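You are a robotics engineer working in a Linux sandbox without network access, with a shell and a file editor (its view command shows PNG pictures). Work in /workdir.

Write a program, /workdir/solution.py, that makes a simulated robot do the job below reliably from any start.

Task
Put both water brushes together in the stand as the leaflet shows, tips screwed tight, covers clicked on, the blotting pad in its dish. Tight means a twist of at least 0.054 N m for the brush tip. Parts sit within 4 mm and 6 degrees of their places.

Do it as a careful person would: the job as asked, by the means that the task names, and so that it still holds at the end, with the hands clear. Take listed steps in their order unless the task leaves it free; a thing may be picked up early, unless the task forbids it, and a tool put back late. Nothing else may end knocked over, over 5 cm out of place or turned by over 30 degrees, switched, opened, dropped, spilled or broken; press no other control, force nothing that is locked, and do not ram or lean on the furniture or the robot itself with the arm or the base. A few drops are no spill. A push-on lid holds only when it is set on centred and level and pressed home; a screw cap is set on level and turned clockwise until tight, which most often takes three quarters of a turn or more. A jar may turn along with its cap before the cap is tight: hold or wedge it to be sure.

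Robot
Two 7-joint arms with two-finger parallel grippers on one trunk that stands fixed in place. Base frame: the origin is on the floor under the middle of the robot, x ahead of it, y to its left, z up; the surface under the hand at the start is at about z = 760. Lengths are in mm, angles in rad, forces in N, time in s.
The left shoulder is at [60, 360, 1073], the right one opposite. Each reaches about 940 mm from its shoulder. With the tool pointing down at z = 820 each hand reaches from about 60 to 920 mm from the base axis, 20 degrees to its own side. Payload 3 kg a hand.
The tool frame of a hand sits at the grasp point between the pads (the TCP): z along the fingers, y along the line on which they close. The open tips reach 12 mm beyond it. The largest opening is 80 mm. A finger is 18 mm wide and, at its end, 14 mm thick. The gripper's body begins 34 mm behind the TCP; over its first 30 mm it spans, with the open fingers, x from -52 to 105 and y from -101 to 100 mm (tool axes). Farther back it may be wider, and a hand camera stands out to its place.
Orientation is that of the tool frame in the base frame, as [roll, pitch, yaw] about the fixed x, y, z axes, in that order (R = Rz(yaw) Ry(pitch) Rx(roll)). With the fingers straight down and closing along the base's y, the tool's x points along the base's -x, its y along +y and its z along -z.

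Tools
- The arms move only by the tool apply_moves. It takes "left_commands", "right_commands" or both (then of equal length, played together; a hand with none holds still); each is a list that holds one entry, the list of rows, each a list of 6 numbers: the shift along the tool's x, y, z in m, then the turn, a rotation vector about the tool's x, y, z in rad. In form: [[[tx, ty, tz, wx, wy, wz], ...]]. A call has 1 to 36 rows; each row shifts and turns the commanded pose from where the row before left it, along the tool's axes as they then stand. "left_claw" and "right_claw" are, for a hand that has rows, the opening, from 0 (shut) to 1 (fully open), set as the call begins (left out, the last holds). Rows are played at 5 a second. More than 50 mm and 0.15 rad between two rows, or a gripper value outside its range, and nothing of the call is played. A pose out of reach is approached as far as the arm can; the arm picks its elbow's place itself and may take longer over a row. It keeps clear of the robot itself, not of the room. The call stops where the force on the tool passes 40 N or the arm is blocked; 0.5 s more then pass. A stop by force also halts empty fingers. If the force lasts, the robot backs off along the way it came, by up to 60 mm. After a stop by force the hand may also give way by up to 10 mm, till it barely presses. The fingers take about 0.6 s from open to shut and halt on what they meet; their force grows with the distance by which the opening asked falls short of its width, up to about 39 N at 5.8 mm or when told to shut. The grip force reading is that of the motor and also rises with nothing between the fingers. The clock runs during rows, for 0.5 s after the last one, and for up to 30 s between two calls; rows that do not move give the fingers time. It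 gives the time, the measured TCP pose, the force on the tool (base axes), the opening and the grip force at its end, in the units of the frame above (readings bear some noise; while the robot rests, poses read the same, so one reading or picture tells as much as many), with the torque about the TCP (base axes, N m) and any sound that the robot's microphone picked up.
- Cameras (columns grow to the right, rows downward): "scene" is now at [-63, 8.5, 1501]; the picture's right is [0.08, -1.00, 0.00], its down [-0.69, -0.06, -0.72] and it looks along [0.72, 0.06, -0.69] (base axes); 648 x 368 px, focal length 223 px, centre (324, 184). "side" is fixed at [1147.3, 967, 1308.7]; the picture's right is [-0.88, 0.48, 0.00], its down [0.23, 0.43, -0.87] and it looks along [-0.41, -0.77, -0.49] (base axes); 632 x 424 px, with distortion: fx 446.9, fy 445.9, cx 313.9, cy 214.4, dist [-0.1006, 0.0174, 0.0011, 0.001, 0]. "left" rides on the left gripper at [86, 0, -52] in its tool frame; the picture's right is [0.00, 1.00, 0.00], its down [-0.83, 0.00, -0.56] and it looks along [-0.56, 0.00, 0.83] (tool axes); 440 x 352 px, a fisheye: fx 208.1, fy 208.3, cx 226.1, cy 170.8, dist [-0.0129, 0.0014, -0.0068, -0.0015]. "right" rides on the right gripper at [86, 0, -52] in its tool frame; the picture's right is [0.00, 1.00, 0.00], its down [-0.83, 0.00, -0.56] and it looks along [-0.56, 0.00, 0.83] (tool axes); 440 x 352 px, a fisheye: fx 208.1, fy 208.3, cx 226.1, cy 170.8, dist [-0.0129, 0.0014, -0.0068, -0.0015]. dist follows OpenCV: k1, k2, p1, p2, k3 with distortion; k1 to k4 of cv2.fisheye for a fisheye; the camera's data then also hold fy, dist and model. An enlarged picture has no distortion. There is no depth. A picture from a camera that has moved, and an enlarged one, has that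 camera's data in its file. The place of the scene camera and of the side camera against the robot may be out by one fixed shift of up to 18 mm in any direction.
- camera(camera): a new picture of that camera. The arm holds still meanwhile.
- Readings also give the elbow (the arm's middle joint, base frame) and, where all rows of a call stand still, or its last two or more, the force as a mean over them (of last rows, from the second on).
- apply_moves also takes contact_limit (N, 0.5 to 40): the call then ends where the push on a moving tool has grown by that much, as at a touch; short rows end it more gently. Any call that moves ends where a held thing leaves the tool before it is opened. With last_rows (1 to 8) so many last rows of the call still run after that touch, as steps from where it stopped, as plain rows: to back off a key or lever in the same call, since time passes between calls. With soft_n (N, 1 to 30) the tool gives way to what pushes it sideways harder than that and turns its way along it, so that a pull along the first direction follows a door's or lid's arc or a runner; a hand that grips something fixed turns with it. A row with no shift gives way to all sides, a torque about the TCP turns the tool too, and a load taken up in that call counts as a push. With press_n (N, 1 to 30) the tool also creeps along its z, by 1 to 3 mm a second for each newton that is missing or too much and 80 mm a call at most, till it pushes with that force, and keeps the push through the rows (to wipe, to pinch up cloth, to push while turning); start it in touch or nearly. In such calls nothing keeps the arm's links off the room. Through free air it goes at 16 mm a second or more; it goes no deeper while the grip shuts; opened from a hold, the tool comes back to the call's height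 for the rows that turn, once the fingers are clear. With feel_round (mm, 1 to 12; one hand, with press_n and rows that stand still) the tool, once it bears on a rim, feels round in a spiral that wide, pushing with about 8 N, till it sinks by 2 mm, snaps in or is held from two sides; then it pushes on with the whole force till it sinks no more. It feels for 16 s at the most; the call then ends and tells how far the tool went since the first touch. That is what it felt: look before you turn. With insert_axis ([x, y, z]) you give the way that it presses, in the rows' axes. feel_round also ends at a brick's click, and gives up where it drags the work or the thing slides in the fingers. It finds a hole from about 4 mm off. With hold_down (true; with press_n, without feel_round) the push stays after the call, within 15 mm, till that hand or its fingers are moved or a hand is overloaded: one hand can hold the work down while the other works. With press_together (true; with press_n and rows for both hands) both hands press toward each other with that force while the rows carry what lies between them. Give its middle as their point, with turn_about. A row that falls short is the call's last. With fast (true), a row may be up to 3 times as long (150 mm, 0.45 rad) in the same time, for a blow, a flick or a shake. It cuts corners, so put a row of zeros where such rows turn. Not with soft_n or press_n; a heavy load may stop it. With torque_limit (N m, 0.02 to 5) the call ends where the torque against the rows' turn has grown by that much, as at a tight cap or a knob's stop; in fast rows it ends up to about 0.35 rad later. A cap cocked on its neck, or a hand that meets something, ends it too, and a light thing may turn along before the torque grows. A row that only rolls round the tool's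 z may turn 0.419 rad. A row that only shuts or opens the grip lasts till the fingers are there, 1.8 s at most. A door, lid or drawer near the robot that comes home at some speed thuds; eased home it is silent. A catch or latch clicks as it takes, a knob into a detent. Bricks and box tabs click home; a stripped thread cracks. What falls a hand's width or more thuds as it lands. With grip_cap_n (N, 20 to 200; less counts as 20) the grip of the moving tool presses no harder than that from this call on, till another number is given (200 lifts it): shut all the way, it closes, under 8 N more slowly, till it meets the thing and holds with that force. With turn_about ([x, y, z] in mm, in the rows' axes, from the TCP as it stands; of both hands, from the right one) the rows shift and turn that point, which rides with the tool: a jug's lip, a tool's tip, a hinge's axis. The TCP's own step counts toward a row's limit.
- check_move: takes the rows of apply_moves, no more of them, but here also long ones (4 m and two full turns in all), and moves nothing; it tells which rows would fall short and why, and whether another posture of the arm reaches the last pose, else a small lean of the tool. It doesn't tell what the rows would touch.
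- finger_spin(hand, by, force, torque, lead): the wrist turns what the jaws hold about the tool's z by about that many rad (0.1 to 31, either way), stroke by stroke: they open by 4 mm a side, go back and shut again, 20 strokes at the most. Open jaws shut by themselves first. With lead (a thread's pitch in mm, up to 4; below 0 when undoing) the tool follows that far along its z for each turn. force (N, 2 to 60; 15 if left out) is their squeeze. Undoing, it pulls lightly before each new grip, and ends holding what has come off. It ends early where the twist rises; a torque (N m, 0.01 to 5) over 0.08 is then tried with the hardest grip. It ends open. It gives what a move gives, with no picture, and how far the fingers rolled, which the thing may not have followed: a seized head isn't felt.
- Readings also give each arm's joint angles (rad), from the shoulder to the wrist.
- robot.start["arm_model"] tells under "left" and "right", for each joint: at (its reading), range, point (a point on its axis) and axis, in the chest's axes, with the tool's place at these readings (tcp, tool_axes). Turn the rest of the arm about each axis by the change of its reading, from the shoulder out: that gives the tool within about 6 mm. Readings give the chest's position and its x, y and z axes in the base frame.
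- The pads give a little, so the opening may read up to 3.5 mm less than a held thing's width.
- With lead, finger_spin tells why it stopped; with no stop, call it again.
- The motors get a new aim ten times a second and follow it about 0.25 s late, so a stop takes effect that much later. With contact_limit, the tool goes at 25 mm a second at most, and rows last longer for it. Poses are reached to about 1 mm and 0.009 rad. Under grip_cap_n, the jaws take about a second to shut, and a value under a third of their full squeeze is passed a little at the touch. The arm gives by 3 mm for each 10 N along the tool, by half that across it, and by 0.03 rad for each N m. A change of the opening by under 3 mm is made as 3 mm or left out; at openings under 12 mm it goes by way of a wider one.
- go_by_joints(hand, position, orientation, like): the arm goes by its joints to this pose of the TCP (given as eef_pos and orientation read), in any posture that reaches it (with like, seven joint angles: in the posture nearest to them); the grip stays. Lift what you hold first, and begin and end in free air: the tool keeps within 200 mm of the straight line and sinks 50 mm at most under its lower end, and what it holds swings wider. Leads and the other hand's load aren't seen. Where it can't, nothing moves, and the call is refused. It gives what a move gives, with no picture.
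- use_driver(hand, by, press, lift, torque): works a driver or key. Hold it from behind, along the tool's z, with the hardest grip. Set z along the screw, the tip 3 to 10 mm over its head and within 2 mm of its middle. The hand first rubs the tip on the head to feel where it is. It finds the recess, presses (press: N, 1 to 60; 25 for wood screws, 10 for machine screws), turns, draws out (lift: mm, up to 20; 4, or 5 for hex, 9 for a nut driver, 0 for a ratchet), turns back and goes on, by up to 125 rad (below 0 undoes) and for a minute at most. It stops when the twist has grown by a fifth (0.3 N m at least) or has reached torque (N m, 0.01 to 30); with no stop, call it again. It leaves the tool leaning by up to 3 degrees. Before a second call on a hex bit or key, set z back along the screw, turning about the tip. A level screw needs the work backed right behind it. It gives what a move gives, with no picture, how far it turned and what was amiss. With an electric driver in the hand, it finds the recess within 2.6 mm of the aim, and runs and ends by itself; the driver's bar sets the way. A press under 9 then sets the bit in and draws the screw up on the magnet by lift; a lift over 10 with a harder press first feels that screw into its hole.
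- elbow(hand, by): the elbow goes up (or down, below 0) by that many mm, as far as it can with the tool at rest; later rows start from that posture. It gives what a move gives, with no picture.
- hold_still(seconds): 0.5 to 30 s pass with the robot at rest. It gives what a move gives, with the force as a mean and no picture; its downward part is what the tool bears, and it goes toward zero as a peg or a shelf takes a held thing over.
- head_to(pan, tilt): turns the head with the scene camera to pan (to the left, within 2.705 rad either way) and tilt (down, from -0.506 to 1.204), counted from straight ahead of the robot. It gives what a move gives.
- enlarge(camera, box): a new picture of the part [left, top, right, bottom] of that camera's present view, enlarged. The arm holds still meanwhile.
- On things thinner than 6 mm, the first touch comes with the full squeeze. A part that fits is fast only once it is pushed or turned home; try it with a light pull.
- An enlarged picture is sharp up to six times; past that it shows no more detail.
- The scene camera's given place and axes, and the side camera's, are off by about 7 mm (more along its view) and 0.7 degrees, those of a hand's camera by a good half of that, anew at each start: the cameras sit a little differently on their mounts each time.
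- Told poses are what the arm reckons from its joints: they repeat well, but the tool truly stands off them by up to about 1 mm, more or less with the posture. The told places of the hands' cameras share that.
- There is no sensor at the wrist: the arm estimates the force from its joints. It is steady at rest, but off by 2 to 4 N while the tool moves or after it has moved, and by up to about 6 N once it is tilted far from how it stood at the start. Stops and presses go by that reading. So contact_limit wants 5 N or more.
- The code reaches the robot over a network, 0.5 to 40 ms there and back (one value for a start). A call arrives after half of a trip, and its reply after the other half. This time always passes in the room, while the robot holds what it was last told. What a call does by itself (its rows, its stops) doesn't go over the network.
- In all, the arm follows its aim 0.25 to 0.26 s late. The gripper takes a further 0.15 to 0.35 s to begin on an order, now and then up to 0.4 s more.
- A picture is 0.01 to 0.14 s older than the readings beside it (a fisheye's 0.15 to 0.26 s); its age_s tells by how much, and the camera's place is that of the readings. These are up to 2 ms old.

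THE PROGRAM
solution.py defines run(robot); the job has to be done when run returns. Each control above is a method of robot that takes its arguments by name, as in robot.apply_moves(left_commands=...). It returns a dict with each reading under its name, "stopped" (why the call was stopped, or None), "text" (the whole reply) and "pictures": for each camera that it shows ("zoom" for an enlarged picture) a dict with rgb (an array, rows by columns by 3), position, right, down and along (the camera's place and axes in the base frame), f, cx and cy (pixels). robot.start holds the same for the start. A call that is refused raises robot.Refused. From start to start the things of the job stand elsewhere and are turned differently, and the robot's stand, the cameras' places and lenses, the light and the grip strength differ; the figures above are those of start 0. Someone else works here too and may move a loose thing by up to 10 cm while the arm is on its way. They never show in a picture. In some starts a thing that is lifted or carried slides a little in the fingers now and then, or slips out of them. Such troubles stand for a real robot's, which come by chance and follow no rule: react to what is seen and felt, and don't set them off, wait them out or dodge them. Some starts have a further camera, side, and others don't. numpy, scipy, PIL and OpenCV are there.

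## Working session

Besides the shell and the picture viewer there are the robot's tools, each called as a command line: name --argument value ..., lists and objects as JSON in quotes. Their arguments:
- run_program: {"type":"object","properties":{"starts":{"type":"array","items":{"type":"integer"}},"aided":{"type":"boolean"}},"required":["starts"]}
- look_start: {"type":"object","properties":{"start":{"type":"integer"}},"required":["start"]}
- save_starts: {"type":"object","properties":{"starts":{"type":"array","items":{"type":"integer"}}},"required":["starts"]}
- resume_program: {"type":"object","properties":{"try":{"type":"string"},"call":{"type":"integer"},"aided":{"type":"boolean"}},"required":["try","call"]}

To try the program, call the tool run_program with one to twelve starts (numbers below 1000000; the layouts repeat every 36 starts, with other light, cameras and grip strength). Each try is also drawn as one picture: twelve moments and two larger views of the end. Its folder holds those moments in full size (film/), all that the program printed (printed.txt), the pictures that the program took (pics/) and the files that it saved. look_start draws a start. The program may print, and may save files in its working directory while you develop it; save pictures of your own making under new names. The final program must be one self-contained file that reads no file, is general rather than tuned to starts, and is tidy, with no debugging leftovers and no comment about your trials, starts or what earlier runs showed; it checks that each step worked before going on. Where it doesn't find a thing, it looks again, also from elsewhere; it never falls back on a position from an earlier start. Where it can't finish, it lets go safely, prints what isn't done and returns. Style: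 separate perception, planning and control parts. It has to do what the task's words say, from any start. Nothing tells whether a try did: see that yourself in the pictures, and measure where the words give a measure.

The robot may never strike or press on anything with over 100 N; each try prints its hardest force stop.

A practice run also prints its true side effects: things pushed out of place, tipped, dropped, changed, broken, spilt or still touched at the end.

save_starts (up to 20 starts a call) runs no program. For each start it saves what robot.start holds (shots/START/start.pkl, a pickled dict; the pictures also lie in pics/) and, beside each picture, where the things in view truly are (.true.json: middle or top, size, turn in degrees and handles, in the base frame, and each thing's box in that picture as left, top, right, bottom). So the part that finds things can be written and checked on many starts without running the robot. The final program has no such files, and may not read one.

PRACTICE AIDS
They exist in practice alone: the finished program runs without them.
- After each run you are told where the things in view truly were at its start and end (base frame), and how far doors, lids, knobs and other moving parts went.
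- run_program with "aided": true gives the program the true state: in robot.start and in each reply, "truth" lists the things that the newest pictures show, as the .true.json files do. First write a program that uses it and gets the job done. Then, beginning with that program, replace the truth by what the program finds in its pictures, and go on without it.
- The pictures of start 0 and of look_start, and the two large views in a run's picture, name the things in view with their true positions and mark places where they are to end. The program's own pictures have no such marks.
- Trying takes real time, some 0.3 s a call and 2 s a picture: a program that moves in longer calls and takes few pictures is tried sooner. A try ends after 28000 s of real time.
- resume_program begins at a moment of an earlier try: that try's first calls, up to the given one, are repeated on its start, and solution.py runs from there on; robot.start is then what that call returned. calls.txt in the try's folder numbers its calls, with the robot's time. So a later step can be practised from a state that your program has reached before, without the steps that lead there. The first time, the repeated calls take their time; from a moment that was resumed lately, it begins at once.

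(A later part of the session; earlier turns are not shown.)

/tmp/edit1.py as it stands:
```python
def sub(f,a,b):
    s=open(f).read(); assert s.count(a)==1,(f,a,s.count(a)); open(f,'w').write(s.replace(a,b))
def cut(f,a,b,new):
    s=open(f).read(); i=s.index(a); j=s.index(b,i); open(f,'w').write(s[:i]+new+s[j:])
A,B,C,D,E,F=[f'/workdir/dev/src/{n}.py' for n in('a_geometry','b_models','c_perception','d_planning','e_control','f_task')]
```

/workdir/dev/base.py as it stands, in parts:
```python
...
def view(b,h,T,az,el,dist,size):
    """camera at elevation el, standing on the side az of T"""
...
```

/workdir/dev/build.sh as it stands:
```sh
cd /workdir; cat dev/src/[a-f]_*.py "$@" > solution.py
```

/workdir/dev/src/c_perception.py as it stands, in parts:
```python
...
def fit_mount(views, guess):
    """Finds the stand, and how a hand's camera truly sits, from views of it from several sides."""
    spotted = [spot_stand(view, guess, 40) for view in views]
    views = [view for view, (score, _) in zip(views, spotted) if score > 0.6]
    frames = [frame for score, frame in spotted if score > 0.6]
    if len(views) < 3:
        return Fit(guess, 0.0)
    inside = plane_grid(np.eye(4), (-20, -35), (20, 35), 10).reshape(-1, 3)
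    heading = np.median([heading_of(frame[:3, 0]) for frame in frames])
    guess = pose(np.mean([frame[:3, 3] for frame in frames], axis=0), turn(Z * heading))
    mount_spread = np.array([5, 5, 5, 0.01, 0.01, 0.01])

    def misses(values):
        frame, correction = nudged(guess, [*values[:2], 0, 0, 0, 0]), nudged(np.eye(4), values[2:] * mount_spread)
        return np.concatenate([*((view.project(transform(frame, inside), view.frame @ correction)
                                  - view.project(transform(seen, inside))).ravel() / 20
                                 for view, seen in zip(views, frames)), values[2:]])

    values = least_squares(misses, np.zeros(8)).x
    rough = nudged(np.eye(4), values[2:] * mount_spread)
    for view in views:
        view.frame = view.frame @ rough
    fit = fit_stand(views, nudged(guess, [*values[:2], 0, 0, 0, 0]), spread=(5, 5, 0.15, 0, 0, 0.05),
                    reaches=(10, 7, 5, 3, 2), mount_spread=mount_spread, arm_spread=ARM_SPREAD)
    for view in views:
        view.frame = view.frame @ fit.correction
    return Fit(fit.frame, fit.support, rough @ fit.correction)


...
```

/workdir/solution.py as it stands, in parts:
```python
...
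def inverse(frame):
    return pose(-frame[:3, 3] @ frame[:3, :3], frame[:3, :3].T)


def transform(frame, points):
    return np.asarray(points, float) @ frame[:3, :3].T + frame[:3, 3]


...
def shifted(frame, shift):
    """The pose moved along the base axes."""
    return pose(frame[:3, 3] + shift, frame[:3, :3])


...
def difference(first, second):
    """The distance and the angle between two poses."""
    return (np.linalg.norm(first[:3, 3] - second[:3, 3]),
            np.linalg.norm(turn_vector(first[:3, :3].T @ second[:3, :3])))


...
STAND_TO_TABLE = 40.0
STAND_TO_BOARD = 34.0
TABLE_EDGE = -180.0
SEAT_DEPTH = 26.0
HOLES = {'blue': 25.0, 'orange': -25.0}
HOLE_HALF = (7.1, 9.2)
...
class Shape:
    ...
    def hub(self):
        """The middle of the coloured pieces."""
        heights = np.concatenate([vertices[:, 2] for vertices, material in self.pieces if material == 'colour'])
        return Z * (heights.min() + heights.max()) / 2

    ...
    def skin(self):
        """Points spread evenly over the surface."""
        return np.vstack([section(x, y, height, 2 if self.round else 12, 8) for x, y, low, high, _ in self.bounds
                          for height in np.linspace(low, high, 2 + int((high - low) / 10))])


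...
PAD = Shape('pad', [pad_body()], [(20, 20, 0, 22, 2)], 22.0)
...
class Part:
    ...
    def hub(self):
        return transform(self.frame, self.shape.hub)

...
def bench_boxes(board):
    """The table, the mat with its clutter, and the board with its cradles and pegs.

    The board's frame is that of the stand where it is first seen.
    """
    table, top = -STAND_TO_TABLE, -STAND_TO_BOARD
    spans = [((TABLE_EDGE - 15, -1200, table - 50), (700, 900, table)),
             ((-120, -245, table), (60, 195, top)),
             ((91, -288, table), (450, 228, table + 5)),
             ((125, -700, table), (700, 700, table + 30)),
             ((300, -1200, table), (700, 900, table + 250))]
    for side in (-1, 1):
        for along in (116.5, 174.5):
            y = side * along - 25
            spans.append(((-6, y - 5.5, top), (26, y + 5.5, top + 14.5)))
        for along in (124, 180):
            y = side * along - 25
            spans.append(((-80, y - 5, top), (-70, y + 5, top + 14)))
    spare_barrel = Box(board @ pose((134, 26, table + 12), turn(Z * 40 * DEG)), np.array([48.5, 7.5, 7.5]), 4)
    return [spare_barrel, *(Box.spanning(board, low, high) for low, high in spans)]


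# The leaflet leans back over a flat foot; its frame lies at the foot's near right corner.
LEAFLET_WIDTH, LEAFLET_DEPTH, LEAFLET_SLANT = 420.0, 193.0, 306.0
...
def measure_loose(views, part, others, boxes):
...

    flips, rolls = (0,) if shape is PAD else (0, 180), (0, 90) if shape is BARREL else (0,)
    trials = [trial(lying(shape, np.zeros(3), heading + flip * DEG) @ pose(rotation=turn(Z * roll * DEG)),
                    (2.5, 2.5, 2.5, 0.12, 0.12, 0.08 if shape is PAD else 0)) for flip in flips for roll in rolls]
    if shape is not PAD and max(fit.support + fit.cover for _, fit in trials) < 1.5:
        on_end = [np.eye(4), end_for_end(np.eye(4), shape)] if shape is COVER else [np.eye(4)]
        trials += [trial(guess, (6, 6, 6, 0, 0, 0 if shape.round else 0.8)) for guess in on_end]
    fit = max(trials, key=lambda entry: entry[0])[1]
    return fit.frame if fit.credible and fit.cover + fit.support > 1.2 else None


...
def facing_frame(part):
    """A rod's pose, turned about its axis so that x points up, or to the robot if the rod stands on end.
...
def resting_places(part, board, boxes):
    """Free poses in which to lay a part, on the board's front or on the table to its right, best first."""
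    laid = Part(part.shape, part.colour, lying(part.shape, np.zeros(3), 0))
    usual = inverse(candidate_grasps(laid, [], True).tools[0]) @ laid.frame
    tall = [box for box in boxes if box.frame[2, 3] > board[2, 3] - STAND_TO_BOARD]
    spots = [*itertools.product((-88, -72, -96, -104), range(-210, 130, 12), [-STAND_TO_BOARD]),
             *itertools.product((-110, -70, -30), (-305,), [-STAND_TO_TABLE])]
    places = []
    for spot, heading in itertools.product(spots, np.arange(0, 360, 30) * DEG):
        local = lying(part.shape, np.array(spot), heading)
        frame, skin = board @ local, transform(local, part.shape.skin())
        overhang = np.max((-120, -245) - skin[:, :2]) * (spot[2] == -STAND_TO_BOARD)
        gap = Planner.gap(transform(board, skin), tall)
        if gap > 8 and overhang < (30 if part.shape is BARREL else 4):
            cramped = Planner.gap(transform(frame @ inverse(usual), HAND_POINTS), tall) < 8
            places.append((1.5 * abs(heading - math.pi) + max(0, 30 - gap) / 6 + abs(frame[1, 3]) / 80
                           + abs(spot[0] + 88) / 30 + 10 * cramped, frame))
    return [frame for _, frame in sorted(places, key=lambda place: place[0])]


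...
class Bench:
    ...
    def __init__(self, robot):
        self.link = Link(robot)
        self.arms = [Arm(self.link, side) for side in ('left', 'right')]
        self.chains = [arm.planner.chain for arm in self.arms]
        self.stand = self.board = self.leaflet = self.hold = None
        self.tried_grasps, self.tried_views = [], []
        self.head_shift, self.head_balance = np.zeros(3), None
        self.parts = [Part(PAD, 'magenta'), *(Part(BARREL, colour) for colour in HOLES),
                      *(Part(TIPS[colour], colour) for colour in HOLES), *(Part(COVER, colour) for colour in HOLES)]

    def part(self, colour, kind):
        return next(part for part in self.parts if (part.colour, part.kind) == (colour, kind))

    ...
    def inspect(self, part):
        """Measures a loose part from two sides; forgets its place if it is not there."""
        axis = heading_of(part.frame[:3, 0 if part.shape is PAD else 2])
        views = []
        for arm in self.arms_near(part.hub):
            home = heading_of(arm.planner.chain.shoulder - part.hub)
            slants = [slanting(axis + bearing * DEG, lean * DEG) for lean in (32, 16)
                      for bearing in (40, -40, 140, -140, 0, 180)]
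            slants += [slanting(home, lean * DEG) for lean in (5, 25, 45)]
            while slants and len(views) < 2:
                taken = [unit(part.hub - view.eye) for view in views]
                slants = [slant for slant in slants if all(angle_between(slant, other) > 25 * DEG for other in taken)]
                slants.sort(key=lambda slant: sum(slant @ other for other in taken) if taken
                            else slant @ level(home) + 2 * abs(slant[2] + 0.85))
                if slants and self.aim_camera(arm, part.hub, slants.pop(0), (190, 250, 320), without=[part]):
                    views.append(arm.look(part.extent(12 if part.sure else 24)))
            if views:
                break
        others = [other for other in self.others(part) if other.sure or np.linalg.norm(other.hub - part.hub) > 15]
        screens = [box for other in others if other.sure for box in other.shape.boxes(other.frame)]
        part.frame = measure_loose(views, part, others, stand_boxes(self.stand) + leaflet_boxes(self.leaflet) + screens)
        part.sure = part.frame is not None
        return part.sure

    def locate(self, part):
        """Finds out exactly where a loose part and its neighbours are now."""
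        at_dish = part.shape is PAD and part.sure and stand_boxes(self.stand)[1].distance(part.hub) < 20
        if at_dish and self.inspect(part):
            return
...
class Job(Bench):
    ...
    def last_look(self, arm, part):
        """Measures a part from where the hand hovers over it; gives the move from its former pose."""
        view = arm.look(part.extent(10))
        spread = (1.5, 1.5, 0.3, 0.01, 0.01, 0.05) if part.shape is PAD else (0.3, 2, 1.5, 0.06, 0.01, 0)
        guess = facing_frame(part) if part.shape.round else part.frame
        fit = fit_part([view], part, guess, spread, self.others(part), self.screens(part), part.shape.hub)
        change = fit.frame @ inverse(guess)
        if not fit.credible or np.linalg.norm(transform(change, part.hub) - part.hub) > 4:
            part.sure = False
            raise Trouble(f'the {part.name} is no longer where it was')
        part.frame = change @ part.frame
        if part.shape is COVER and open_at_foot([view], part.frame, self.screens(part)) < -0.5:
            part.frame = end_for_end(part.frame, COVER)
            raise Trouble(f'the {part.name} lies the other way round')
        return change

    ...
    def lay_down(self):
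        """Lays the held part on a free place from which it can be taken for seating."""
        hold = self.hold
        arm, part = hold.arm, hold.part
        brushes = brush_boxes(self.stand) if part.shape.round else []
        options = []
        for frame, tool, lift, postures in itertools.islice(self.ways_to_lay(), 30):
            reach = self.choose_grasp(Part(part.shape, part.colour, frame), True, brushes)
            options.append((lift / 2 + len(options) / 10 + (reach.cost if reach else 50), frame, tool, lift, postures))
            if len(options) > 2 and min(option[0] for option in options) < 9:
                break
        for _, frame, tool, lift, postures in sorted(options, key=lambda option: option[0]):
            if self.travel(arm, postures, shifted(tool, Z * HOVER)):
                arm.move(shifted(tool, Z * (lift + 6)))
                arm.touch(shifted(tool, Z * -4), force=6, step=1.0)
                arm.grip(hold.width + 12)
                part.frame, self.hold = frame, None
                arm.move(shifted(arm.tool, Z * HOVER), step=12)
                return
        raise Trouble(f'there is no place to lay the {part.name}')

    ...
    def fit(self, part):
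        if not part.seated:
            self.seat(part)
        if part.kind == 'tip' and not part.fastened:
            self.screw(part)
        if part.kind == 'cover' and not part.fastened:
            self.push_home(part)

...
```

```bash
cd /workdir && cat > /tmp/e10.py <<'E'
exec(open('/tmp/edit1.py').read())
sub(C,'arm_spread=ARM_SPREAD','arm_spread=0.3')
sub(C,'fit.cover + fit.support > 1.2 else None','fit.cover + fit.support > 1.35 else None')
sub(B,'''TABLE_EDGE = -180.0
''','''TABLE_EDGE = -180.0
BOARD_LOW, BOARD_HIGH = (-120.0, -245.0), (60.0, 195.0)
''')
sub(B,'((-120, -245, table), (60, 195, top)),','((*BOARD_LOW, table), (*BOARD_HIGH, top)),')
sub(B,'''# The leaflet leans back''','''def lowest_hub(part, board):
    """The least height that a part's hub can have where it is: that of lying on the board or on the table."""
    place = transform(inverse(board), part.hub)[:2]
    on_board = (place > BOARD_LOW).all() and (place < BOARD_HIGH).all()
    radius = min(part.shape.bounds[0][0], part.shape.length / 2)
    return board[2, 3] - (STAND_TO_BOARD if on_board else STAND_TO_TABLE) + radius


# The leaflet leans back''')
sub(D,'np.max((-120, -245) - skin[:, :2])','np.max(BOARD_LOW - skin[:, :2])')
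sub(F,'''        part.sure = part.frame is not None
        return part.sure
''','''        part.sure = part.frame is not None
        if part.sure:
            to_eyes = np.mean([view.eye for view in views], axis=0) - part.hub
            sunk = max(0, lowest_hub(part, self.board) - part.hub[2])
            part.frame = shifted(part.frame, to_eyes * sunk / to_eyes[2])
        return part.sure
''')
sub(F,'self.tried_grasps, self.tried_views = [], []','self.tried_grasps, self.tried_views, self.tried_places = [], [], []')
sub(F,'''            options.append((lift / 2 + len(options) / 10 + (reach.cost if reach else 50), frame, tool, lift, postures))
''','''            tries = sum(other is part and difference(frame, tried)[0] < 30 for other, tried in self.tried_places)
            cost = lift / 2 + len(options) / 10 + 6 * tries + (reach.cost if reach else 50)
            options.append((cost, frame, tool, lift, postures))
''')
sub(F,'''                part.frame, self.hold = frame, None
''','''                part.frame, self.hold = frame, None
                self.tried_places.append((part, frame))
''')
sub(F,'''        spread = (1.5, 1.5, 0.3, 0.01, 0.01, 0.05) if part.shape is PAD else (0.3, 2, 1.5, 0.06, 0.01, 0)
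        guess = facing_frame(part) if part.shape.round else part.frame
''','''        guess = facing_frame(part) if part.shape.round else part.frame
        upright = np.abs(guess[2, :3]) > 0.7
        spread = np.concatenate([np.where(upright, 0.3, 1.8), np.where(upright, 0.06, 0.01)])
        spread[5] *= not part.shape.round
''')
E
python3 /tmp/e10.py && sh dev/build.sh && awk 'length>120' solution.py; cat dev/mock.py | head -120
```

```text
"""usage: mock.py [-v] [-seed n] layouts...   kinematic mock with perfect perception"""
exec(open('/workdir/dev/lab.py').read())
import traceback,warnings; warnings.simplefilter('ignore')
ARGS=sys.argv[1:]; VERB='-v' in ARGS; SEED=int(ARGS[ARGS.index('-seed')+1]) if '-seed' in ARGS else 0
if '-seed' in ARGS: del ARGS[ARGS.index('-seed'):ARGS.index('-seed')+2]
W={}; import os; SLIP=float(os.environ.get('SLIP',0))
def layout(s):
    L=pickle.load(open(sorted(glob.glob(f'/workdir/runs/*_start{s}/layout.pkl'))[-1],'rb'))
    T=[(*t['centre'][:2],t['yaw']) for t in L['start']['truth'] if 'leaflet' in t['name']]+[{12:(758,475,-88),26:(598,459,-96)}.get(s)]
    if T[0]: x,y,w=T[0]; R=turn(Z*(w+90)*DEG); L['leaflet']=pose(np.array((x,y,892.5))-R@(96.5,210,132.5),R)
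    return L
class Robot:
    class Refused(Exception): pass
    def __init__(s,L):
        s.start=L['start']; chest=pose(s.start['chest position'],np.array(s.start['chest axes']).T)
        s.ch={k:Chain(s.start['arm_model'][k],chest,1) for k in('left','right')}
        for c in s.ch.values(): c.JOINT_MARGIN=0.02; c.LEAST_ELBOW_BEND=0.47
        s.q={k:np.array(s.start[k+'_joint angles']) for k in s.ch}; s.T={k:s.ch[k].forward(s.q[k])[0][0] for k in s.ch}; s.w={k:80. for k in s.ch}; s.n=0; s.swings=0
    def rep(s,text='',stopped=None):
        s.n+=1; r=dict(text=text,stopped=stopped)
        for k in s.ch: r.update({k+'_eef_pos':s.T[k][:3,3],k+'_orientation':Rotation.from_matrix(s.T[k][:3,:3]).as_euler('xyz'),k+'_joint angles':s.q[k],k+'_gripper_width':s.w[k]})
        if W['held']: k,n,o=W['held']; W['true'][n]=s.T[k]@o
        return r
    def apply_moves(s,**a):
        for k in s.ch:
            if k+'_commands' not in a: continue
            if k+'_claw' in a:
                s.w[k]=a[k+'_claw']*80
                if s.w[k]==0 and W.get('taking'):
                    n,g=W['taking']; W['was']=(n,W['true'][n]); W['w']=s.w[k]=g.width-1; sh=W['shape'][n]
                    o=nudged(centred(inverse(s.T[k])@W['true'][n],sh,g.width),W['rng'].normal(size=6)*(.4,.1,.4,.004,.02,.004),sh.hub); W['held']=(k,n,o); W['taking']=None
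                elif W['held'] and W['held'][0]==k:
                    if s.w[k]==0 and W['rng'].uniform()>=SLIP: s.w[k]=W['w']
                    else: W['held']=None; W['true'][W['was'][0]]=W['was'][1] if s.w[k]==0 else W['true'][W['was'][0]]
            for r in a[k+'_commands'][0]:
                if not any(r): continue
                s.T[k]=s.T[k]@pose(np.array(r[:3])*1000,turn(r[3:]))
                (q,),(ok,)=s.ch[k].solve(s.T[k],s.q[k]); s.q[k]=q
                if not ok: W['notes'].append('SHORT '+'<'.join(f.name for f in traceback.extract_stack()[-8:-4])); break
        return s.rep('snap' if 'press_n' in a else '')
    def go_by_joints(s,hand,position,orientation,like):
        s.T[hand]=pose(position,Rotation.from_euler('xyz',orientation).as_matrix()); s.q[hand]=s.ch[hand].solve(s.T[hand],np.array(like))[0][0]; s.swings+=1; return s.rep()
    def finger_spin(s,**a): return s.rep(*[('fingers rolled: 6.28 rad',None),('fingers rolled: 0.1 rad','twist')][(W.__setitem__('spins',W.get('spins',-1)+1) or W['spins'])%5>2])
    def hold_still(s,**a): return s.rep()
    head_to=hold_still
class V:
    def __init__(s,f): s.frame=f; s.screens=[]
    eye=property(lambda s:s.frame[:3,3])
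Arm.look=lambda s,p:V(s.tool@s.mount)
def hv(s,t,w): s.rest(*s.arms); return V(pose((-60,0,1500)))
Bench.head_view=hv
def noisy(f,sh): return nudged(f,W['rng'].normal(size=6)*(.2,.2,.2,.004,.004,0),sh.hub)
spot_stand=lambda *a:(1,W['stand']); white_balance=lambda *a:None; spot_leaflet=lambda *a:W['leaflet']; open_at_foot=lambda *a:1
def fit_leaflet(v,g):
    if len(v)<2: W['notes'].append(f'leaflet views {len(v)}')
    return Fit(W['leaflet'],1.0)
def fit_mount(v,g):
    if len(v)<5: W['notes'].append(f'cal views {len(v)}')
    return Fit(W['stand'],1.0*(len(v)>2),np.eye(4))
fit_stand=lambda *a,**k:Fit(W['stand'],1.0)
spot_parts=lambda v,parts,*a:{p:W['true'][p.name] for p in parts}
def measure_loose(v,p,*a):
    if len(v)<2: W['notes'].append(f'{len(v)} views of {p.name}')
    return noisy(W['true'][p.name],p.shape) if v else None
def fit_part(v,p,g,*a,**k):
    who=traceback.extract_stack()[-2].name
    return Fit(W['true'][p.name] if who=='look_in_hand' else g,1.0,None,1.0)
def hook(cls,name,before=None,after=None):
    f=getattr(cls,name)
    def g(s,*a,**k):
        if before: before(s,*a)
        r=f(s,*a,**k)
        if after: after(s,r,*a)
        return r
    setattr(cls,name,g)
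def tk(s,p,R):
    arm,g=R.arm,R.grasp; a=[R.postures]
    W['taking']=(p.name,g); T=p.frame@inverse(g.offset)
    b=getattr(g,'bite',0); W['steps'].append(f"{p.colour[0]}{p.kind[:3]}{'*' if traceback.extract_stack()[-3].name=='shift' else ''}{arm.side[0].upper()}{g.cost:.0f}"+(f'b{b:.1f}' if b<2.5 else '')+'~'*(len(R.way)>1))
    if VERB: print('take',p.name,arm.side,'off',inverse(g.offset)[:3,3],'z',T[:3,2],f'open {g.opening:.0f} cost {g.cost:.1f} bite {b:.1f}',a[0][0])
hook(Job,'take',tk)
def sv(s,r,p,R):
    way=R.push
    f=W['true'][p.name]; sw=math.remainder(heading_of(way)-heading_of(f[:3,2]),math.pi); e=f[:3,3]
    W['true'][p.name]=pose(e+way,turn(Z*sw))@pose(-e)@f
    T=R.arm.tool; W['steps'].append(f"{p.colour[0]}{p.kind[:3]}>>{R.arm.side[0].upper()}{R.grasp.cost:.0f}{way[:2].round()}"+'~'*(len(R.way)>1))
    if VERB: print('shove',way,T[:3,:3],R.grasp)
hook(Job,'shove',None,sv)
def ld(s,r): 
    for p in s.parts:
        if p.name==W['last']: W['true'][p.name]=p.frame
hook(Job,'lay_down',lambda s:W.update(last=s.hold.part.name),ld)
hook(Bench,'post_watcher',None,lambda s,r,*a:r is None and W['notes'].append('no watcher '+s.hold.part.name))
def displace(L,rng):
    j=Job(Robot(L)); j.stand=j.board=L['stand']; j.leaflet=L['leaflet']
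    for p in j.parts: p.frame=L['parts'][p.name]
    while True:
        p=j.parts[rng.integers(7)]; h=p.hub+level(rng.uniform(0,7))*rng.uniform(30,100); r=transform(inverse(j.board),h)
        for floor in (-40,-34,-35):
            f=j.board@lying(p.shape,np.array([r[0],r[1],floor]),rng.uniform(0,7)); V=transform(f,p.shape.vertices())
            g=Planner.gap(V,j.boxes(p)); gh=Planner.gap(V[np.argsort(V[:,2])[:3]],j.boxes(p))
            if -0.6<g and gh<0.6 and Planner.gap(V+Z*7,j.boxes(p))>3 and r[0]>-170:
                L['parts'][p.name]=f; return f'[{p.name} to {r[:2].round()} {heading_of(f[:3,2])/DEG:.0f}]'
def play(s):
    L=layout(s); note=displace(L,np.random.default_rng(SEED*100+s)) if SEED>=100 else ''; W.clear(); W.update(stand=L['stand'],leaflet=L['leaflet'],true=dict(L['parts']),held=None,notes=[],steps=[],rng=np.random.default_rng(SEED))
    r=Robot(L); W['shape']={p.name:p.shape for p in Job(r).parts}; t=time.process_time()
    global print
    import builtins
    print=lambda *a:W['notes'].append(a[0].replace('Setback: the ','')) if not VERB else builtins.print(*a)
    try: run(r)
    except Exception: traceback.print_exc()
    print=builtins.print
    N={}
    for n in W['notes']: N[n]=N.get(n,0)+1
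    print(s,note,f'cpu {time.process_time()-t:.0f} sw {r.swings}',*W['steps'],'|',*[f'{k}{"" if v==1 else f" x{v}"}' for k,v in N.items()],flush=True)
if __name__=='__main__':
    for s in ARGS:
        if s!='-v': play(int(s))
```

```bash
cd /workdir && cp -r dev/src dev/src_v9 && export OMP_NUM_THREADS=1 OPENBLAS_NUM_THREADS=1; (timeout 570 python3 dev/mock.py $(seq 0 2 35) > /tmp/m_a.txt 2>&1 & timeout 570 python3 dev/mock.py $(seq 1 2 35) > /tmp/m_b.txt 2>&1; wait); cat /tmp/m_a.txt /tmp/m_b.txt | sort -n > /tmp/m_v9.txt; wc -l /tmp/m_v9.txt; grep -c "Done" /tmp/m_v9.txt; grep -v "| Done.$" /tmp/m_v9.txt | cut -c1-260
```

```text
35 /tmp/m_v9.txt
35
5  cpu 40 sw 516 mpadR0 bcov*R15 bbar*L0 bbarR1 obarR0 btipL3 otipR2 bcovR1 ocovR1 | no watcher magenta pad Done.
7  cpu 28 sw 511 mpadR0 bbarL0 obarR0 btip*L1 btip*L2 btipR1 otipR5 bcovR1 ocovR0 | left arm has no clear way. Done.
15  cpu 29 sw 469 mpadR0 bcov*R3 bbarL3 obarR0 btip*L4 btipR1 otipR1 bcovL1 ocovR1 | no watcher magenta pad Done.
20  cpu 18 sw 503 mpadR0 otip*L3 bbarL3 obarR0 btipL3 otipR1 bcovL6 ocovR1 | no watcher magenta pad Done.
```

```bash
cd /workdir && sh dev/build.sh dev/debug.py dev/stress.py && python3 -c "import ast;ast.parse(open('solution.py').read())"
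```

```text
(no output)
```

run_program --starts '[5,16,3,21,24,31,7,14]' --aided true

```text
start 5: the program ran to its end; ended at 1464 s after 945 calls; force stops 0; side effects: none; picture: runs/042_start5/film.png
truly, at the start (base frame, mm): blotting pad middle [668.0, -105.0, 777.0], turned 174.0 degrees; brush barrel middle [790.0, 80.0, 780.0], turned 180.0 degrees; brush barrel middle [790.0, -220.0, 780.0], turned 0.0 degrees; brush tip middle [755.0, 95.0, 772.0], turned -14.0 degrees; brush cover middle [852.0, -58.0, 771.0], turned -39.0 degrees; brush tip middle [749.0, -180.0, 772.0], turned 49.0 degrees; brush cover middle [729.0, -281.0, 773.0], turned -19.0 degrees; brush stand middle [780.0, -73.0, 783.0], turned -90.0 degrees; project board middle [750.0, -70.0, 770.0], turned -90.0 degrees; water brush leaflet middle [759.0, 414.0, 893.0], turned -91.0 degrees; pen cap middle [936.0, 146.0, 771.0], turned -105.0 degrees; water brush middle [914.0, -19.0, 772.0], turned 146.0 degrees; pen cap middle [946.0, 100.0, 771.0], turned -103.0 degrees; pen cap middle [953.0, 154.0, 771.0], turned 72.0 degrees; pen cap middle [960.0, 125.0, 771.0], turned -95.0 degrees; brush head middle [970.0, 22.0, 772.0], turned 150.0 degrees
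truly, at the end (base frame, mm): blotting pad middle [780.0, -124.0, 785.0], turned -90.0 degrees; brush barrel middle [780.0, -20.0, 821.0], turned 90.0 degrees; brush barrel middle [780.0, -70.0, 821.0], turned 91.0 degrees; brush tip middle [780.0, -20.0, 889.0], turned 169.0 degrees; brush cover middle [780.0, -20.0, 901.0], turned 105.0 degrees; brush tip middle [780.0, -70.0, 889.0], turned 160.0 degrees; brush cover middle [780.0, -70.0, 901.0], turned 153.0 degrees
Done.
setbacks 0 cpu 109

start 16: the program ran to its end; ended at 2134 s after 1660 calls; force stops 0; side effects: none; picture: runs/042_start16/film.png
truly, at the start (base frame, mm): blotting pad middle [683.0, -280.0, 777.0], turned -128.0 degrees; brush barrel middle [790.0, 30.0, 780.0], turned -180.0 degrees; brush barrel middle [790.0, -270.0, 780.0], turned 0.0 degrees; brush tip middle [635.0, -102.0, 766.0], turned -44.0 degrees; brush cover middle [688.0, -194.0, 774.0], turned 21.0 degrees; brush tip middle [667.0, -37.0, 772.0], turned 139.0 degrees; brush cover middle [838.0, -257.0, 774.0], turned -21.0 degrees
truly, at the end (base frame, mm): blotting pad middle [780.0, -173.0, 785.0], turned 180.0 degrees; brush barrel middle [780.0, -70.0, 821.0], turned 90.0 degrees; brush barrel middle [691.0, -156.0, 814.0], turned 90.0 degrees; brush tip middle [635.0, -102.0, 766.0], turned -44.0 degrees; brush cover middle [688.0, -192.0, 773.0], turned 90.0 degrees; brush tip middle [666.0, -38.0, 772.0], turned 173.0 degrees; brush cover middle [862.0, -256.0, 768.0], turned 180.0 degrees
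truly, parts that move: embossing folder turns from 0 (shut) to 104 (open) degrees: -0 at the start, -0 to -0 on the way, -0 at the end; press bed slides from 0 (shut) to 235 (open) mm: 0 at the start, 0 to 0 on the way, 0 at the end; heat tool switch slides from 0 (shut) to 8 (open) mm: 0 at the start, 0 to 0 on the way, 0 at the end; press crank turns from 0 (shut) to 360 (open) degrees: 0 at the start, 0 to 0 on the way, 0 at the end
stress 16
Giving up: the orange barrel was not found.
Not done: orange barrel, blue tip, orange tip, blue cover, orange cover.
setbacks 14 cpu 213

start 3: the program ran to its end; ended at 1426 s after 924 calls; force stops 0; side effects: none; picture: runs/042_start3/film.png
truly, at the start (base frame, mm): blotting pad middle [703.0, 28.0, 777.0], turned -96.0 degrees; brush barrel middle [790.0, 230.0, 780.0], turned 180.0 degrees; brush barrel middle [790.0, -70.0, 780.0], turned 0.0 degrees; brush tip middle [859.0, 107.0, 766.0], turned -143.0 degrees; brush cover middle [634.0, 216.0, 768.0], turned -63.0 degrees; brush tip middle [675.0, 136.0, 772.0], turned -156.0 degrees; brush cover middle [697.0, 72.0, 773.0], turned -51.0 degrees; project board middle [750.0, 80.0, 770.0], turned -90.0 degrees; water brush leaflet middle [733.0, 554.0, 893.0], turned -91.0 degrees; brush stand middle [780.0, 77.0, 783.0], turned -90.0 degrees; blank white card middle [917.0, -116.0, 765.0], its own corners [[875.0, -172.0, 765.0], [957.0, -173.0, 765.0], [959.0, -60.0, 765.0], [877.0, -59.0, 765.0]], 100% lying open; sponge middle [930.0, -275.0, 776.0]
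truly, at the end (base frame, mm): blotting pad middle [780.0, 28.0, 785.0], turned -91.0 degrees; brush barrel middle [780.0, 130.0, 821.0], turned 91.0 degrees; brush barrel middle [780.0, 80.0, 821.0], turned 91.0 degrees; brush tip middle [780.0, 130.0, 889.0], turned 36.0 degrees; brush cover middle [780.0, 130.0, 901.0], turned -49.0 degrees; brush tip middle [780.0, 80.0, 889.0], turned -154.0 degrees; brush cover middle [780.0, 80.0, 901.0], turned -164.0 degrees; water brush leaflet middle [733.0, 554.0, 893.0], turned -91.0 degrees
truly, parts that move: embossing folder turns from 0 (shut) to 104 (open) degrees: -0 at the start, -0 to -0 on the way, -0 at the end; press bed slides from 0 (shut) to 235 (open) mm: 0 at the start, 0 to 0 on the way, 0 at the end
Done.
setbacks 0 cpu 95

start 21: the program ran to its end; ended at 1755 s after 1059 calls; force stops 0; side effects: none; picture: runs/042_start21/film.png
truly, at the start (base frame, mm): blotting pad middle [598.0, 110.0, 777.0], turned -72.0 degrees; brush barrel middle [690.0, 179.0, 780.0], turned 180.0 degrees; brush barrel middle [690.0, -120.0, 780.0], turned 0.0 degrees; brush tip middle [595.0, 267.0, 766.0], turned 89.0 degrees; brush cover middle [743.0, 100.0, 773.0], turned -33.0 degrees; brush tip middle [555.0, -60.0, 770.0], turned -174.0 degrees; brush cover middle [735.0, -92.0, 774.0], turned 10.0 degrees; water brush leaflet middle [627.0, 497.0, 893.0], turned -90.0 degrees; sponge middle [830.0, -325.0, 776.0]; blank white card middle [817.0, -166.0, 765.0], its own corners [[775.0, -222.0, 765.0], [857.0, -223.0, 765.0], [859.0, -110.0, 765.0], [777.0, -109.0, 765.0]], 100% lying open; brush stand middle [680.0, 26.0, 783.0], turned -90.0 degrees; project board middle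 [650.0, 30.0, 770.0], turned -90.0 degrees
truly, at the end (base frame, mm): blotting pad middle [680.0, -22.0, 785.0], turned 180.0 degrees; brush barrel middle [681.0, 81.0, 821.0], turned 90.0 degrees; brush barrel middle [681.0, 30.0, 821.0], turned 90.0 degrees; brush tip middle [681.0, 81.0, 889.0], turned -78.0 degrees; brush cover middle [681.0, 81.0, 901.0], turned 165.0 degrees; brush tip middle [681.0, 30.0, 889.0], turned -163.0 degrees; brush cover middle [681.0, 30.0, 901.0], turned 158.0 degrees; water brush leaflet middle [628.0, 499.0, 893.0], turned -90.0 degrees
truly, parts that move: embossing folder turns from 0 (shut) to 104 (open) degrees: -0 at the start, -0 to -0 on the way, -0 at the end; press bed slides from 0 (shut) to 235 (open) mm: 0 at the start, 0 to 0 on the way, 0 at the end
Done.
setbacks 0 cpu 256

start 24: the program ran to its end; ended at 1391 s after 910 calls; force stops 0; side effects: none; picture: runs/042_start24/film.png
truly, at the start (base frame, mm): blotting pad middle [579.0, -63.0, 777.0], turned 48.0 degrees; brush barrel middle [690.0, 179.0, 780.0], turned 180.0 degrees; brush barrel middle [690.0, -120.0, 780.0], turned 0.0 degrees; brush tip middle [635.0, -155.0, 772.0], turned -143.0 degrees; brush cover middle [555.0, 206.0, 772.0], turned 178.0 degrees; brush tip middle [643.0, -82.0, 772.0], turned 148.0 degrees; brush cover middle [762.0, 61.0, 768.0], turned 171.0 degrees; brush stand middle [680.0, 26.0, 783.0], turned -90.0 degrees; project board middle [650.0, 30.0, 770.0], turned -90.0 degrees; water brush leaflet middle [637.0, 548.0, 893.0], turned -92.0 degrees; sponge middle [830.0, -325.0, 776.0]; pen cap middle [836.0, 246.0, 771.0], turned -105.0 degrees; water brush middle [814.0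, 81.0, 772.0], turned 146.0 degrees; pen cap middle [846.0, 200.0, 771.0], turned -103.0 degrees; blank white card middle [817.0, -166.0, 765.0], its own corners [[775.0, -222.0, 765.0], [857.0, -223.0, 765.0], [859.0, -110.0, 765.0], [777.0, -109.0, 765.0]], 100% lying open; pen cap middle [853.0, 254.0, 771.0], turned 72.0 degrees
truly, at the end (base frame, mm): blotting pad middle [681.0, -24.0, 785.0], turned 0.0 degrees; brush barrel middle [681.0, 80.0, 821.0], turned 89.0 degrees; brush barrel middle [681.0, 29.0, 821.0], turned 91.0 degrees; brush tip middle [681.0, 80.0, 889.0], turned 168.0 degrees; brush cover middle [681.0, 80.0, 901.0], turned -159.0 degrees; brush tip middle [681.0, 29.0, 889.0], turned -168.0 degrees; brush cover middle [681.0, 29.0, 901.0], turned -17.0 degrees; water brush leaflet middle [637.0, 548.0, 893.0], turned -92.0 degrees
truly, parts that move: embossing folder turns from 0 (shut) to 104 (open) degrees: -0 at the start, -0 to -0 on the way, -0 at the end; press bed slides from 0 (shut) to 235 (open) mm: 0 at the start, 0 to 0 on the way, 0 at the end
Done.
setbacks 0 cpu 92

start 31: the program ran to its end; ended at 1440 s after 926 calls; force stops 0; side effects: none; picture: runs/042_start31/film.png
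truly, at the start (base frame, mm): blotting pad middle [598.0, 206.0, 775.0], turned -169.0 degrees; brush barrel middle [740.0, 129.0, 780.0], turned 180.0 degrees; brush barrel middle [740.0, -170.0, 780.0], turned 0.0 degrees; brush tip middle [690.0, 173.0, 772.0], turned 16.0 degrees; brush cover middle [717.0, 212.0, 771.0], turned 24.0 degrees; brush tip middle [796.0, 59.0, 769.0], turned 51.0 degrees; brush cover middle [618.0, -142.0, 773.0], turned 90.0 degrees; water brush leaflet middle [683.0, 463.0, 893.0], turned -90.0 degrees; project board middle [700.0, -20.0, 770.0], turned -90.0 degrees; brush stand middle [730.0, -24.0, 783.0], turned -90.0 degrees; blue card middle [885.0, 335.0, 760.0], its own corners [[826.0, 372.0, 760.0], [831.0, 290.0, 760.0], [944.0, 298.0, 760.0], [939.0, 380.0, 760.0]], 100% lying open; pen cap middle [886.0, 196.0, 771.0], turned -105.0 degrees; pen cap middle [903.0, 204.0, 771.0], turned 72.0 degrees; gift box lid middle [885.0, 480.0, 788.0], turned -94.0 degrees; pen cap middle [896.0, 150.0, 771.0], turned -103.0 degrees; pen cap middle [910.0, 175.0, 771.0], turned -95.0 degrees
truly, at the end (base frame, mm): blotting pad middle [730.0, -73.0, 785.0], turned -90.0 degrees; brush barrel middle [731.0, 30.0, 821.0], turned 88.0 degrees; brush barrel middle [731.0, -20.0, 821.0], turned 92.0 degrees; brush tip middle [731.0, 30.0, 889.0], turned 167.0 degrees; brush cover middle [731.0, 30.0, 901.0], turned 135.0 degrees; brush tip middle [731.0, -20.0, 889.0], turned -66.0 degrees; brush cover middle [731.0, -20.0, 901.0], turned -165.0 degrees; water brush leaflet middle [683.0, 463.0, 893.0], turned -90.0 degrees
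Done.
setbacks 0 cpu 83

start 7: the program ran to its end; ended at 2746 s after 2005 calls; force stops 0; side effects: wb orange cover on the floor; picture: runs/042_start7/film.png
truly, at the start (base frame, mm): blotting pad middle [598.0, -151.0, 775.0], turned 154.0 degrees; brush barrel middle [740.0, 129.0, 780.0], turned 180.0 degrees; brush barrel middle [740.0, -170.0, 780.0], turned 0.0 degrees; brush tip middle [703.0, 208.0, 770.0], turned 105.0 degrees; brush cover middle [619.0, 65.0, 773.0], turned -63.0 degrees; brush tip middle [596.0, 99.0, 766.0], turned -154.0 degrees; brush cover middle [618.0, -91.0, 773.0], turned 1.0 degrees; brush stand middle [730.0, -24.0, 783.0], turned -90.0 degrees; project board middle [700.0, -20.0, 770.0], turned -90.0 degrees; water brush leaflet middle [670.0, 477.0, 893.0], turned -91.0 degrees; water brush middle [864.0, 31.0, 772.0], turned 146.0 degrees; brush head middle [920.0, 72.0, 772.0], turned 149.0 degrees; blue card middle [885.0, 335.0, 760.0], its own corners [[826.0, 372.0, 760.0], [831.0, 290.0, 760.0], [944.0, 298.0, 760.0], [939.0, 380.0, 760.0]], 100% lying open; harbour brush pen middle [939.0, 180.0, 770.0], turned -105.0 degrees; melon brush pen middle [949.0, 136.0, 770.0], turned -103.0 degrees; lagoon brush pen middle [956.0, 187.0, 770.0], turned 72.0 degrees
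truly, at the end (base frame, mm): blotting pad middle [730.0, -72.0, 785.0], turned 180.0 degrees; brush barrel middle [730.0, 30.0, 821.0], turned 92.0 degrees; brush barrel middle [730.0, -20.0, 821.0], turned 90.0 degrees; brush tip middle [730.0, 30.0, 889.0], turned -163.0 degrees; brush cover middle [730.0, 30.0, 901.0], turned 164.0 degrees; brush tip middle [730.0, -20.0, 889.0], turned -168.0 degrees; brush cover middle [421.0, -20.0, 8.0], turned 82.0 degrees; water brush leaflet middle [670.0, 477.0, 893.0], turned -91.0 degrees
truly, parts that move: heat tool switch slides from 0 (shut) to 8 (open) mm: 0 at the start, 0 to 0 on the way, 0 at the end; embossing folder turns from 0 (shut) to 104 (open) degrees: -0 at the start, -0 to -0 on the way, -0 at the end; press bed slides from 0 (shut) to 235 (open) mm: 0 at the start, 0 to 0 on the way, 0 at the end; press crank turns from 0 (shut) to 360 (open) degrees: 0 at the start, 0 to 0 on the way, 0 at the end
20, -35)))
  File "solution.py", line 1754, in look
    picture = self.link.enlarge(self.side, pixels + (self.lens['cx'], self.lens['cy']), (width, height))
  File "solution.py", line 1630, in enlarge
    return self.call('enlarge', camera=camera, box=box)['pictures']['zoom']
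           ~~~~~~~~~^^^^^^^^^^^^^^^^^^^^^^^^^^^^^^^^^^^
  File "solution.py", line 2692, in call
    if NOW['n']>2000 and 'finish' not in [f.name for f in traceback.extract_stack()]: raise RuntimeError('budget')
                                                                                      ^^^^^^^^^^^^^^^^^^^^^^^^^^^^
RuntimeError: budget
Traceback (most recent call last):
  File "solution.py", line 2760, in run
    try: _run(robot)
         ~~~~^^^^^^^
  File "solution.py", line 2674, in run
    job.work()
    ~~~~~~~~^^
  File "solution.py", line 2656, in work
    self.persist(self.assemble, attempts=2)
    ~~~~~~~~~~~~^^^^^^^^^^^^^^^^^^^^^^^^^^^
  File "solution.py", line 2629, in persist
    return step(*arguments)
  File "solution.py", line 2650, in assemble
    self.persist(self.fit, part)
    ~~~~~~~~~~~~^^^^^^^^^^^^^^^^
  File "solution.py", line 2629, in persist
    return step(*arguments)
  File "solution.py", line 2637, in fit
    self.seat(part)
    ~~~~~~~~~^^^^^^
  File "solution.py", line 2498, in seat
    self.fetch(part)
    ~~~~~~~~~~^^^^^^
  File "solution.py", line 2775, in fetch
    _fetch(s,p); m=MODE.get('s')
    ~~~~~~^^^^^
  File "solution.py", line 2396, in fetch
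    self.locate(part)
    ~~~~~~~~~~~^^^^^^
  File "solution.py", line 2066, in locate
    self.search(part)
    ~~~~~~~~~~~^^^^^^
  File "solution.py", line 2735, in g
    t=time.process_time(); r=f(self,*a,**k)
                             ~^^^^^^^^^^^^^
  File "solution.py", line 2019, in search
    view = arm.look(target + corners((-120, -120, -35), (120, 120, -35)))
  File "solution.py", line 1754, in look
    picture = self.link.enlarge(self.side, pixels + (self.lens['cx'], self.lens['cy']), (width, height))
  File "solution.py", line 1630, in enlarge
    return self.call('enlarge', camera=camera, box=box)['pictures']['zoom']
           ~~~~~~~~~^^^^^^^^^^^^^^^^^^^^^^^^^^^^^^^^^^^
  File "solution.py", line 2692, in call
    if NOW['n']>2000 and 'finish' not in [f.name for f in traceback.extract_stack()]: raise RuntimeError('budget')
                                                                                      ^^^^^^^^^^^^^^^^^^^^^^^^^^^^
RuntimeError: budget

setbacks 9 cpu 146

start 14: the program ran to its end; ended at 1920 s after 1298 calls; force stops 1, the hardest at 57 N; side effects: none; picture: runs/042_start14/film.png
truly, at the start (base frame, mm): blotting pad middle [514.0, 144.0, 777.0], turned 0.0 degrees; brush barrel middle [640.0, 230.0, 780.0], turned 180.0 degrees; brush barrel middle [640.0, -70.0, 780.0], turned 0.0 degrees; brush tip middle [596.0, 183.0, 772.0], turned -1.0 degrees; brush cover middle [526.0, 0.0, 773.0], turned 3.0 degrees; brush tip middle [499.0, 265.0, 770.0], turned -175.0 degrees; brush cover middle [541.0, 48.0, 773.0], turned -15.0 degrees; water brush leaflet middle [623.0, 593.0, 893.0], turned -90.0 degrees; blank white card middle [767.0, -116.0, 765.0], its own corners [[725.0, -172.0,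 765.0], [807.0, -173.0, 765.0], [809.0, -60.0, 765.0], [727.0, -59.0, 765.0]], 100% lying open; sponge middle [780.0, -275.0, 776.0]; blue card middle [785.0, 435.0, 760.0], its own corners [[726.0, 472.0, 760.0], [731.0, 390.0, 760.0], [844.0, 398.0, 760.0], [839.0, 480.0, 760.0]], 100% lying open; brush stand middle [630.0, 77.0, 783.0], turned -90.0 degrees; project board middle [600.0, 80.0, 770.0], turned -90.0 degrees; harbour brush pen middle [838.0, 280.0, 770.0], turned -105.0 degrees; gift box lid middle [785.0, 580.0, 788.0], turned -94.0 degrees; ink mixing dish middle [905.0, -235.0, 773.0], turned -90.0 degrees
truly, at the end (base frame, mm): blotting pad middle [629.0, 28.0, 785.0], turned -90.0 degrees; brush barrel middle [630.0, 130.0, 821.0], turned -90.0 degrees; brush barrel middle [629.0, 80.0, 821.0], turned 90.0 degrees; brush tip middle [630.0, 130.0, 889.0], turned -169.0 degrees; brush cover middle [630.0, 130.0, 901.0], turned -164.0 degrees; brush tip middle [629.0, 80.0, 889.0], turned 174.0 degrees; brush cover middle [629.0, 80.0, 901.0], turned -165.0 degrees; water brush leaflet middle [623.0, 593.0, 893.0], turned -90.0 degrees
truly, parts that move: embossing folder turns from 0 (shut) to 104 (open) degrees: -0 at the start, -0 to -0 on the way, -0 at the end; press bed slides from 0 (shut) to 235 (open) mm: 0 at the start, 0 to 0 on the way, 0 at the end
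stress 14
Done.
setbacks 7 cpu 123
```

```bash
cd /workdir; grep -n "orange cover" runs/042_start7/trace.txt | grep -v "spot missing" | head -20 | cut -c1-230; echo; awk '/TAKE orange cover/{f=1} f' runs/042_start7/trace.txt | head -24 | cut -c1-230
```

```text
13:[149 170s]  fit trial orange cover [617.44 -90.09 773.21] hd 90 tilt 89.9 sup 0.94 cov 0.96 d [-1.62  0.21  0.04] [-0.08  0.11 -0.  ] open -1.11 true [ 0.56 -0.91 -0.21] yaw 1.0 tilt 90
14:[149 170s]  fit trial orange cover [617.44 -91.18 773.22] hd -90 tilt 89.8 sup 0.99 cov 0.96 d [-1.6  -0.21  1.05] [-0.05  0.17 -0.  ] open 1.09 true [ 0.56  0.18 -0.22] yaw 1.0 tilt 90
38:[271 319s]  fit trial orange cover [617.45 -90.96 773.4 ] hd -90 tilt 90.1 sup 0.93 cov 0.96 d [-0.71 -1.   -0.73] [-0.11 -0.1  -0.  ] open 1.57 true [ 0.55 -0.04  0.6 ] yaw 0.0 tilt 90
39:[271 319s]  fit trial orange cover [617.45 -90.05 773.35] hd 90 tilt 90.1 sup 0.85 cov 0.96 d [-0.76  1.    1.64] [-0.07 -0.08  0.  ] open -1.47 true [ 0.55 -0.95  0.65] yaw 0.0 tilt 90
175:[835 1266s]  fit trial orange cover [617.52 -91.1  773.4 ] hd -90 tilt 90.0 sup 0.93 cov 0.97 d [-1.81 -0.57 -0.84] [-0.13 -0.03 -0.  ] open 1.59 true [0.48 0.1  0.6 ] yaw 0.0 tilt 90
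176:[835 1266s]  fit trial orange cover [617.52 -90.17 773.36] hd 90 tilt 90.1 sup 0.84 cov 0.97 d [-1.85  0.57  1.77] [-0.07 -0.11  0.  ] open -1.41 true [ 0.48 -0.83  0.64] yaw 0.0 tilt 90
177:[835 1266s] TAKE orange cover fetch right bite 6.5 off [ 5.5  0.  26. ] toolz [-1. -0. -0.] open 25 cost 0.9/1.9 way [ 0.  0. 45.]
178:[844 1277s]  fit last_look orange cover [617.66 -91.62 774.35] hd -90 tilt 90.3 sup 0.99 cov 0.91 d [ 0.85 -0.14  0.52] [ 0.08 -0.24  0.  ] open 0.77 true [ 0.34  0.62 -0.35] yaw 0.0 tilt 90
179:[851 1288s] close_on right orange cover w 14.2 F 16.4 dz 0.4 
197:[918 1374s]  fit trial orange cover [532.87  14.78 775.04] hd 90 tilt 89.5 sup 0.45 cov 0.37 d [ 1.54 -0.41  1.83] [-0.23  0.52  0.  ] open 0.25 true [197.13  15.22 125.96] yaw 164.0 tilt 0
198:[918 1374s]  fit trial orange cover [532.86  12.08 775.04] hd -90 tilt 90.7 sup 0.45 cov 0.37 d [1.54 0.42 0.87] [-0.37 -0.72 -0.  ] open 0.28 true [197.14  17.92 125.96] yaw 164.0 tilt 0
199:[918 1374s]  fit trial orange cover [524.02  -0.32 745.78] hd 0 tilt 0.0 sup 0.16 cov 0.64 d [ -9.27 -13.27 -27.72] [0. 0. 0.] open 1.07 true [205.98  30.32 155.22] yaw 164.0 tilt 0
200:[918 1374s]  fit trial orange cover [523.06   0.16 750.44] hd 0 tilt 180.0 sup 0.22 cov 0.57 d [ 10.22 -12.79  23.06] [0. 0. 0.] open -1.15 true [206.94  29.84 150.56] yaw 164.0 tilt 0
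217:[1011 1491s] Setback: the orange cover was not found.
232:[1073 1571s]  fit trial orange cover [532.01   8.51 776.46] hd 90 tilt 89.7 sup 0.45 cov 0.37 d [ 2.96  0.73 -0.43] [-0.14  0.31 -0.  ] open -0.35 true [197.99  21.49 124.54] yaw 164.0 tilt 0
233:[1073 1571s]  fit trial orange cover [532.03   8.63 776.53] hd -90 tilt 90.2 sup 0.44 cov 0.36 d [ 3.03 -0.75  0.32] [-0.21 -0.22 -0.  ] open 0.28 true [197.97  21.37 124.47] yaw 164.0 tilt 0
234:[1073 1571s]  fit trial orange cover [520.77  -6.41 750.51] hd 0 tilt 0.0 sup 0.22 cov 0.61 d [-10.51 -15.36 -22.98] [0. 0. 0.] open 0.93 true [209.23  36.41 150.49] yaw 164.0 tilt 0
235:[1073 1571s]  fit trial orange cover [531.15   4.31 756.49] hd 0 tilt 180.0 sup 0.17 cov 0.43 d [ 0.12 -4.64 17.01] [0. 0. 0.] open -1.50 true [198.85  25.69 144.51] yaw 164.0 tilt 0
252:[1166 1690s] Setback: the orange cover was not found.
267:[1226 1768s]  fit trial orange cover [532.44  14.76 775.13] hd 90 tilt 89.8 sup 0.44 cov 0.38 d [ 1.63  0.16 -0.19] [-0.11  0.22 -0.  ] open 0.05 true [197.56  15.24 125.87] yaw 164.0 tilt 0

[835 1266s] TAKE orange cover fetch right bite 6.5 off [ 5.5  0.  26. ] toolz [-1. -0. -0.] open 25 cost 0.9/1.9 way [ 0.  0. 45.]
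[844 1277s]  fit last_look orange cover [617.66 -91.62 774.35] hd -90 tilt 90.3 sup 0.99 cov 0.91 d [ 0.85 -0.14  0.52] [ 0.08 -0.24  0.  ] open 0.77 true [ 0.34  0.62 -0.35] yaw 0.0 tilt 90
[851 1288s] close_on right orange cover w 14.2 F 16.4 dz 0.4 
[854 1293s] STOP go_by_joints stopped (right hand): the held thing left the tool; the commanded pose is now the measured one
[854 1293s] Setback: the right arm was stopped: stopped (right hand): the held thing left the tool; the commanded pose is now the measured one.
[855 1295s] heard: thud
[863 1303s]  stand [730.35   4.   800.  ] -0.50 sup 1.00
[863 1303s]  spot missing ['orange cover']
[863 1303s]  spot missing ['orange cover']
[866 1305s]  stand [730.36   4.   800.  ] -0.50 sup 1.00
[866 1305s]  spot missing ['orange cover']
[866 1305s]  spot missing ['orange cover']
[872 1313s]  spot missing ['orange cover']
[872 1313s]  spot missing ['orange cover']
[882 1327s]  spot missing ['orange cover']
[882 1327s]  spot missing ['orange cover']
[891 1341s]  spot missing ['orange cover']
[891 1341s]  spot missing ['orange cover']
[899 1351s]  spot missing []
[899 1351s]  spot missing []
[918 1374s]  fit trial orange cover [532.87  14.78 775.04] hd 90 tilt 89.5 sup 0.45 cov 0.37 d [ 1.54 -0.41  1.83] [-0.23  0.52  0.  ] open 0.25 true [197.13  15.22 125.96] yaw 164.0 tilt 0
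[918 1374s]  fit trial orange cover [532.86  12.08 775.04] hd -90 tilt 90.7 sup 0.45 cov 0.37 d [1.54 0.42 0.87] [-0.37 -0.72 -0.  ] open 0.28 true [197.14  17.92 125.96] yaw 164.0 tilt 0
[918 1374s]  fit trial orange cover [524.02  -0.32 745.78] hd 0 tilt 0.0 sup 0.16 cov 0.64 d [ -9.27 -13.27 -27.72] [0. 0. 0.] open 1.07 true [205.98  30.32 155.22] yaw 164.0 tilt 0
[918 1374s]  fit trial orange cover [523.06   0.16 750.44] hd 0 tilt 180.0 sup 0.22 cov 0.57 d [ 10.22 -12.79  23.06] [0. 0. 0.] open -1.15 true [206.94  29.84 150.56] yaw 164.0 tilt 0
```

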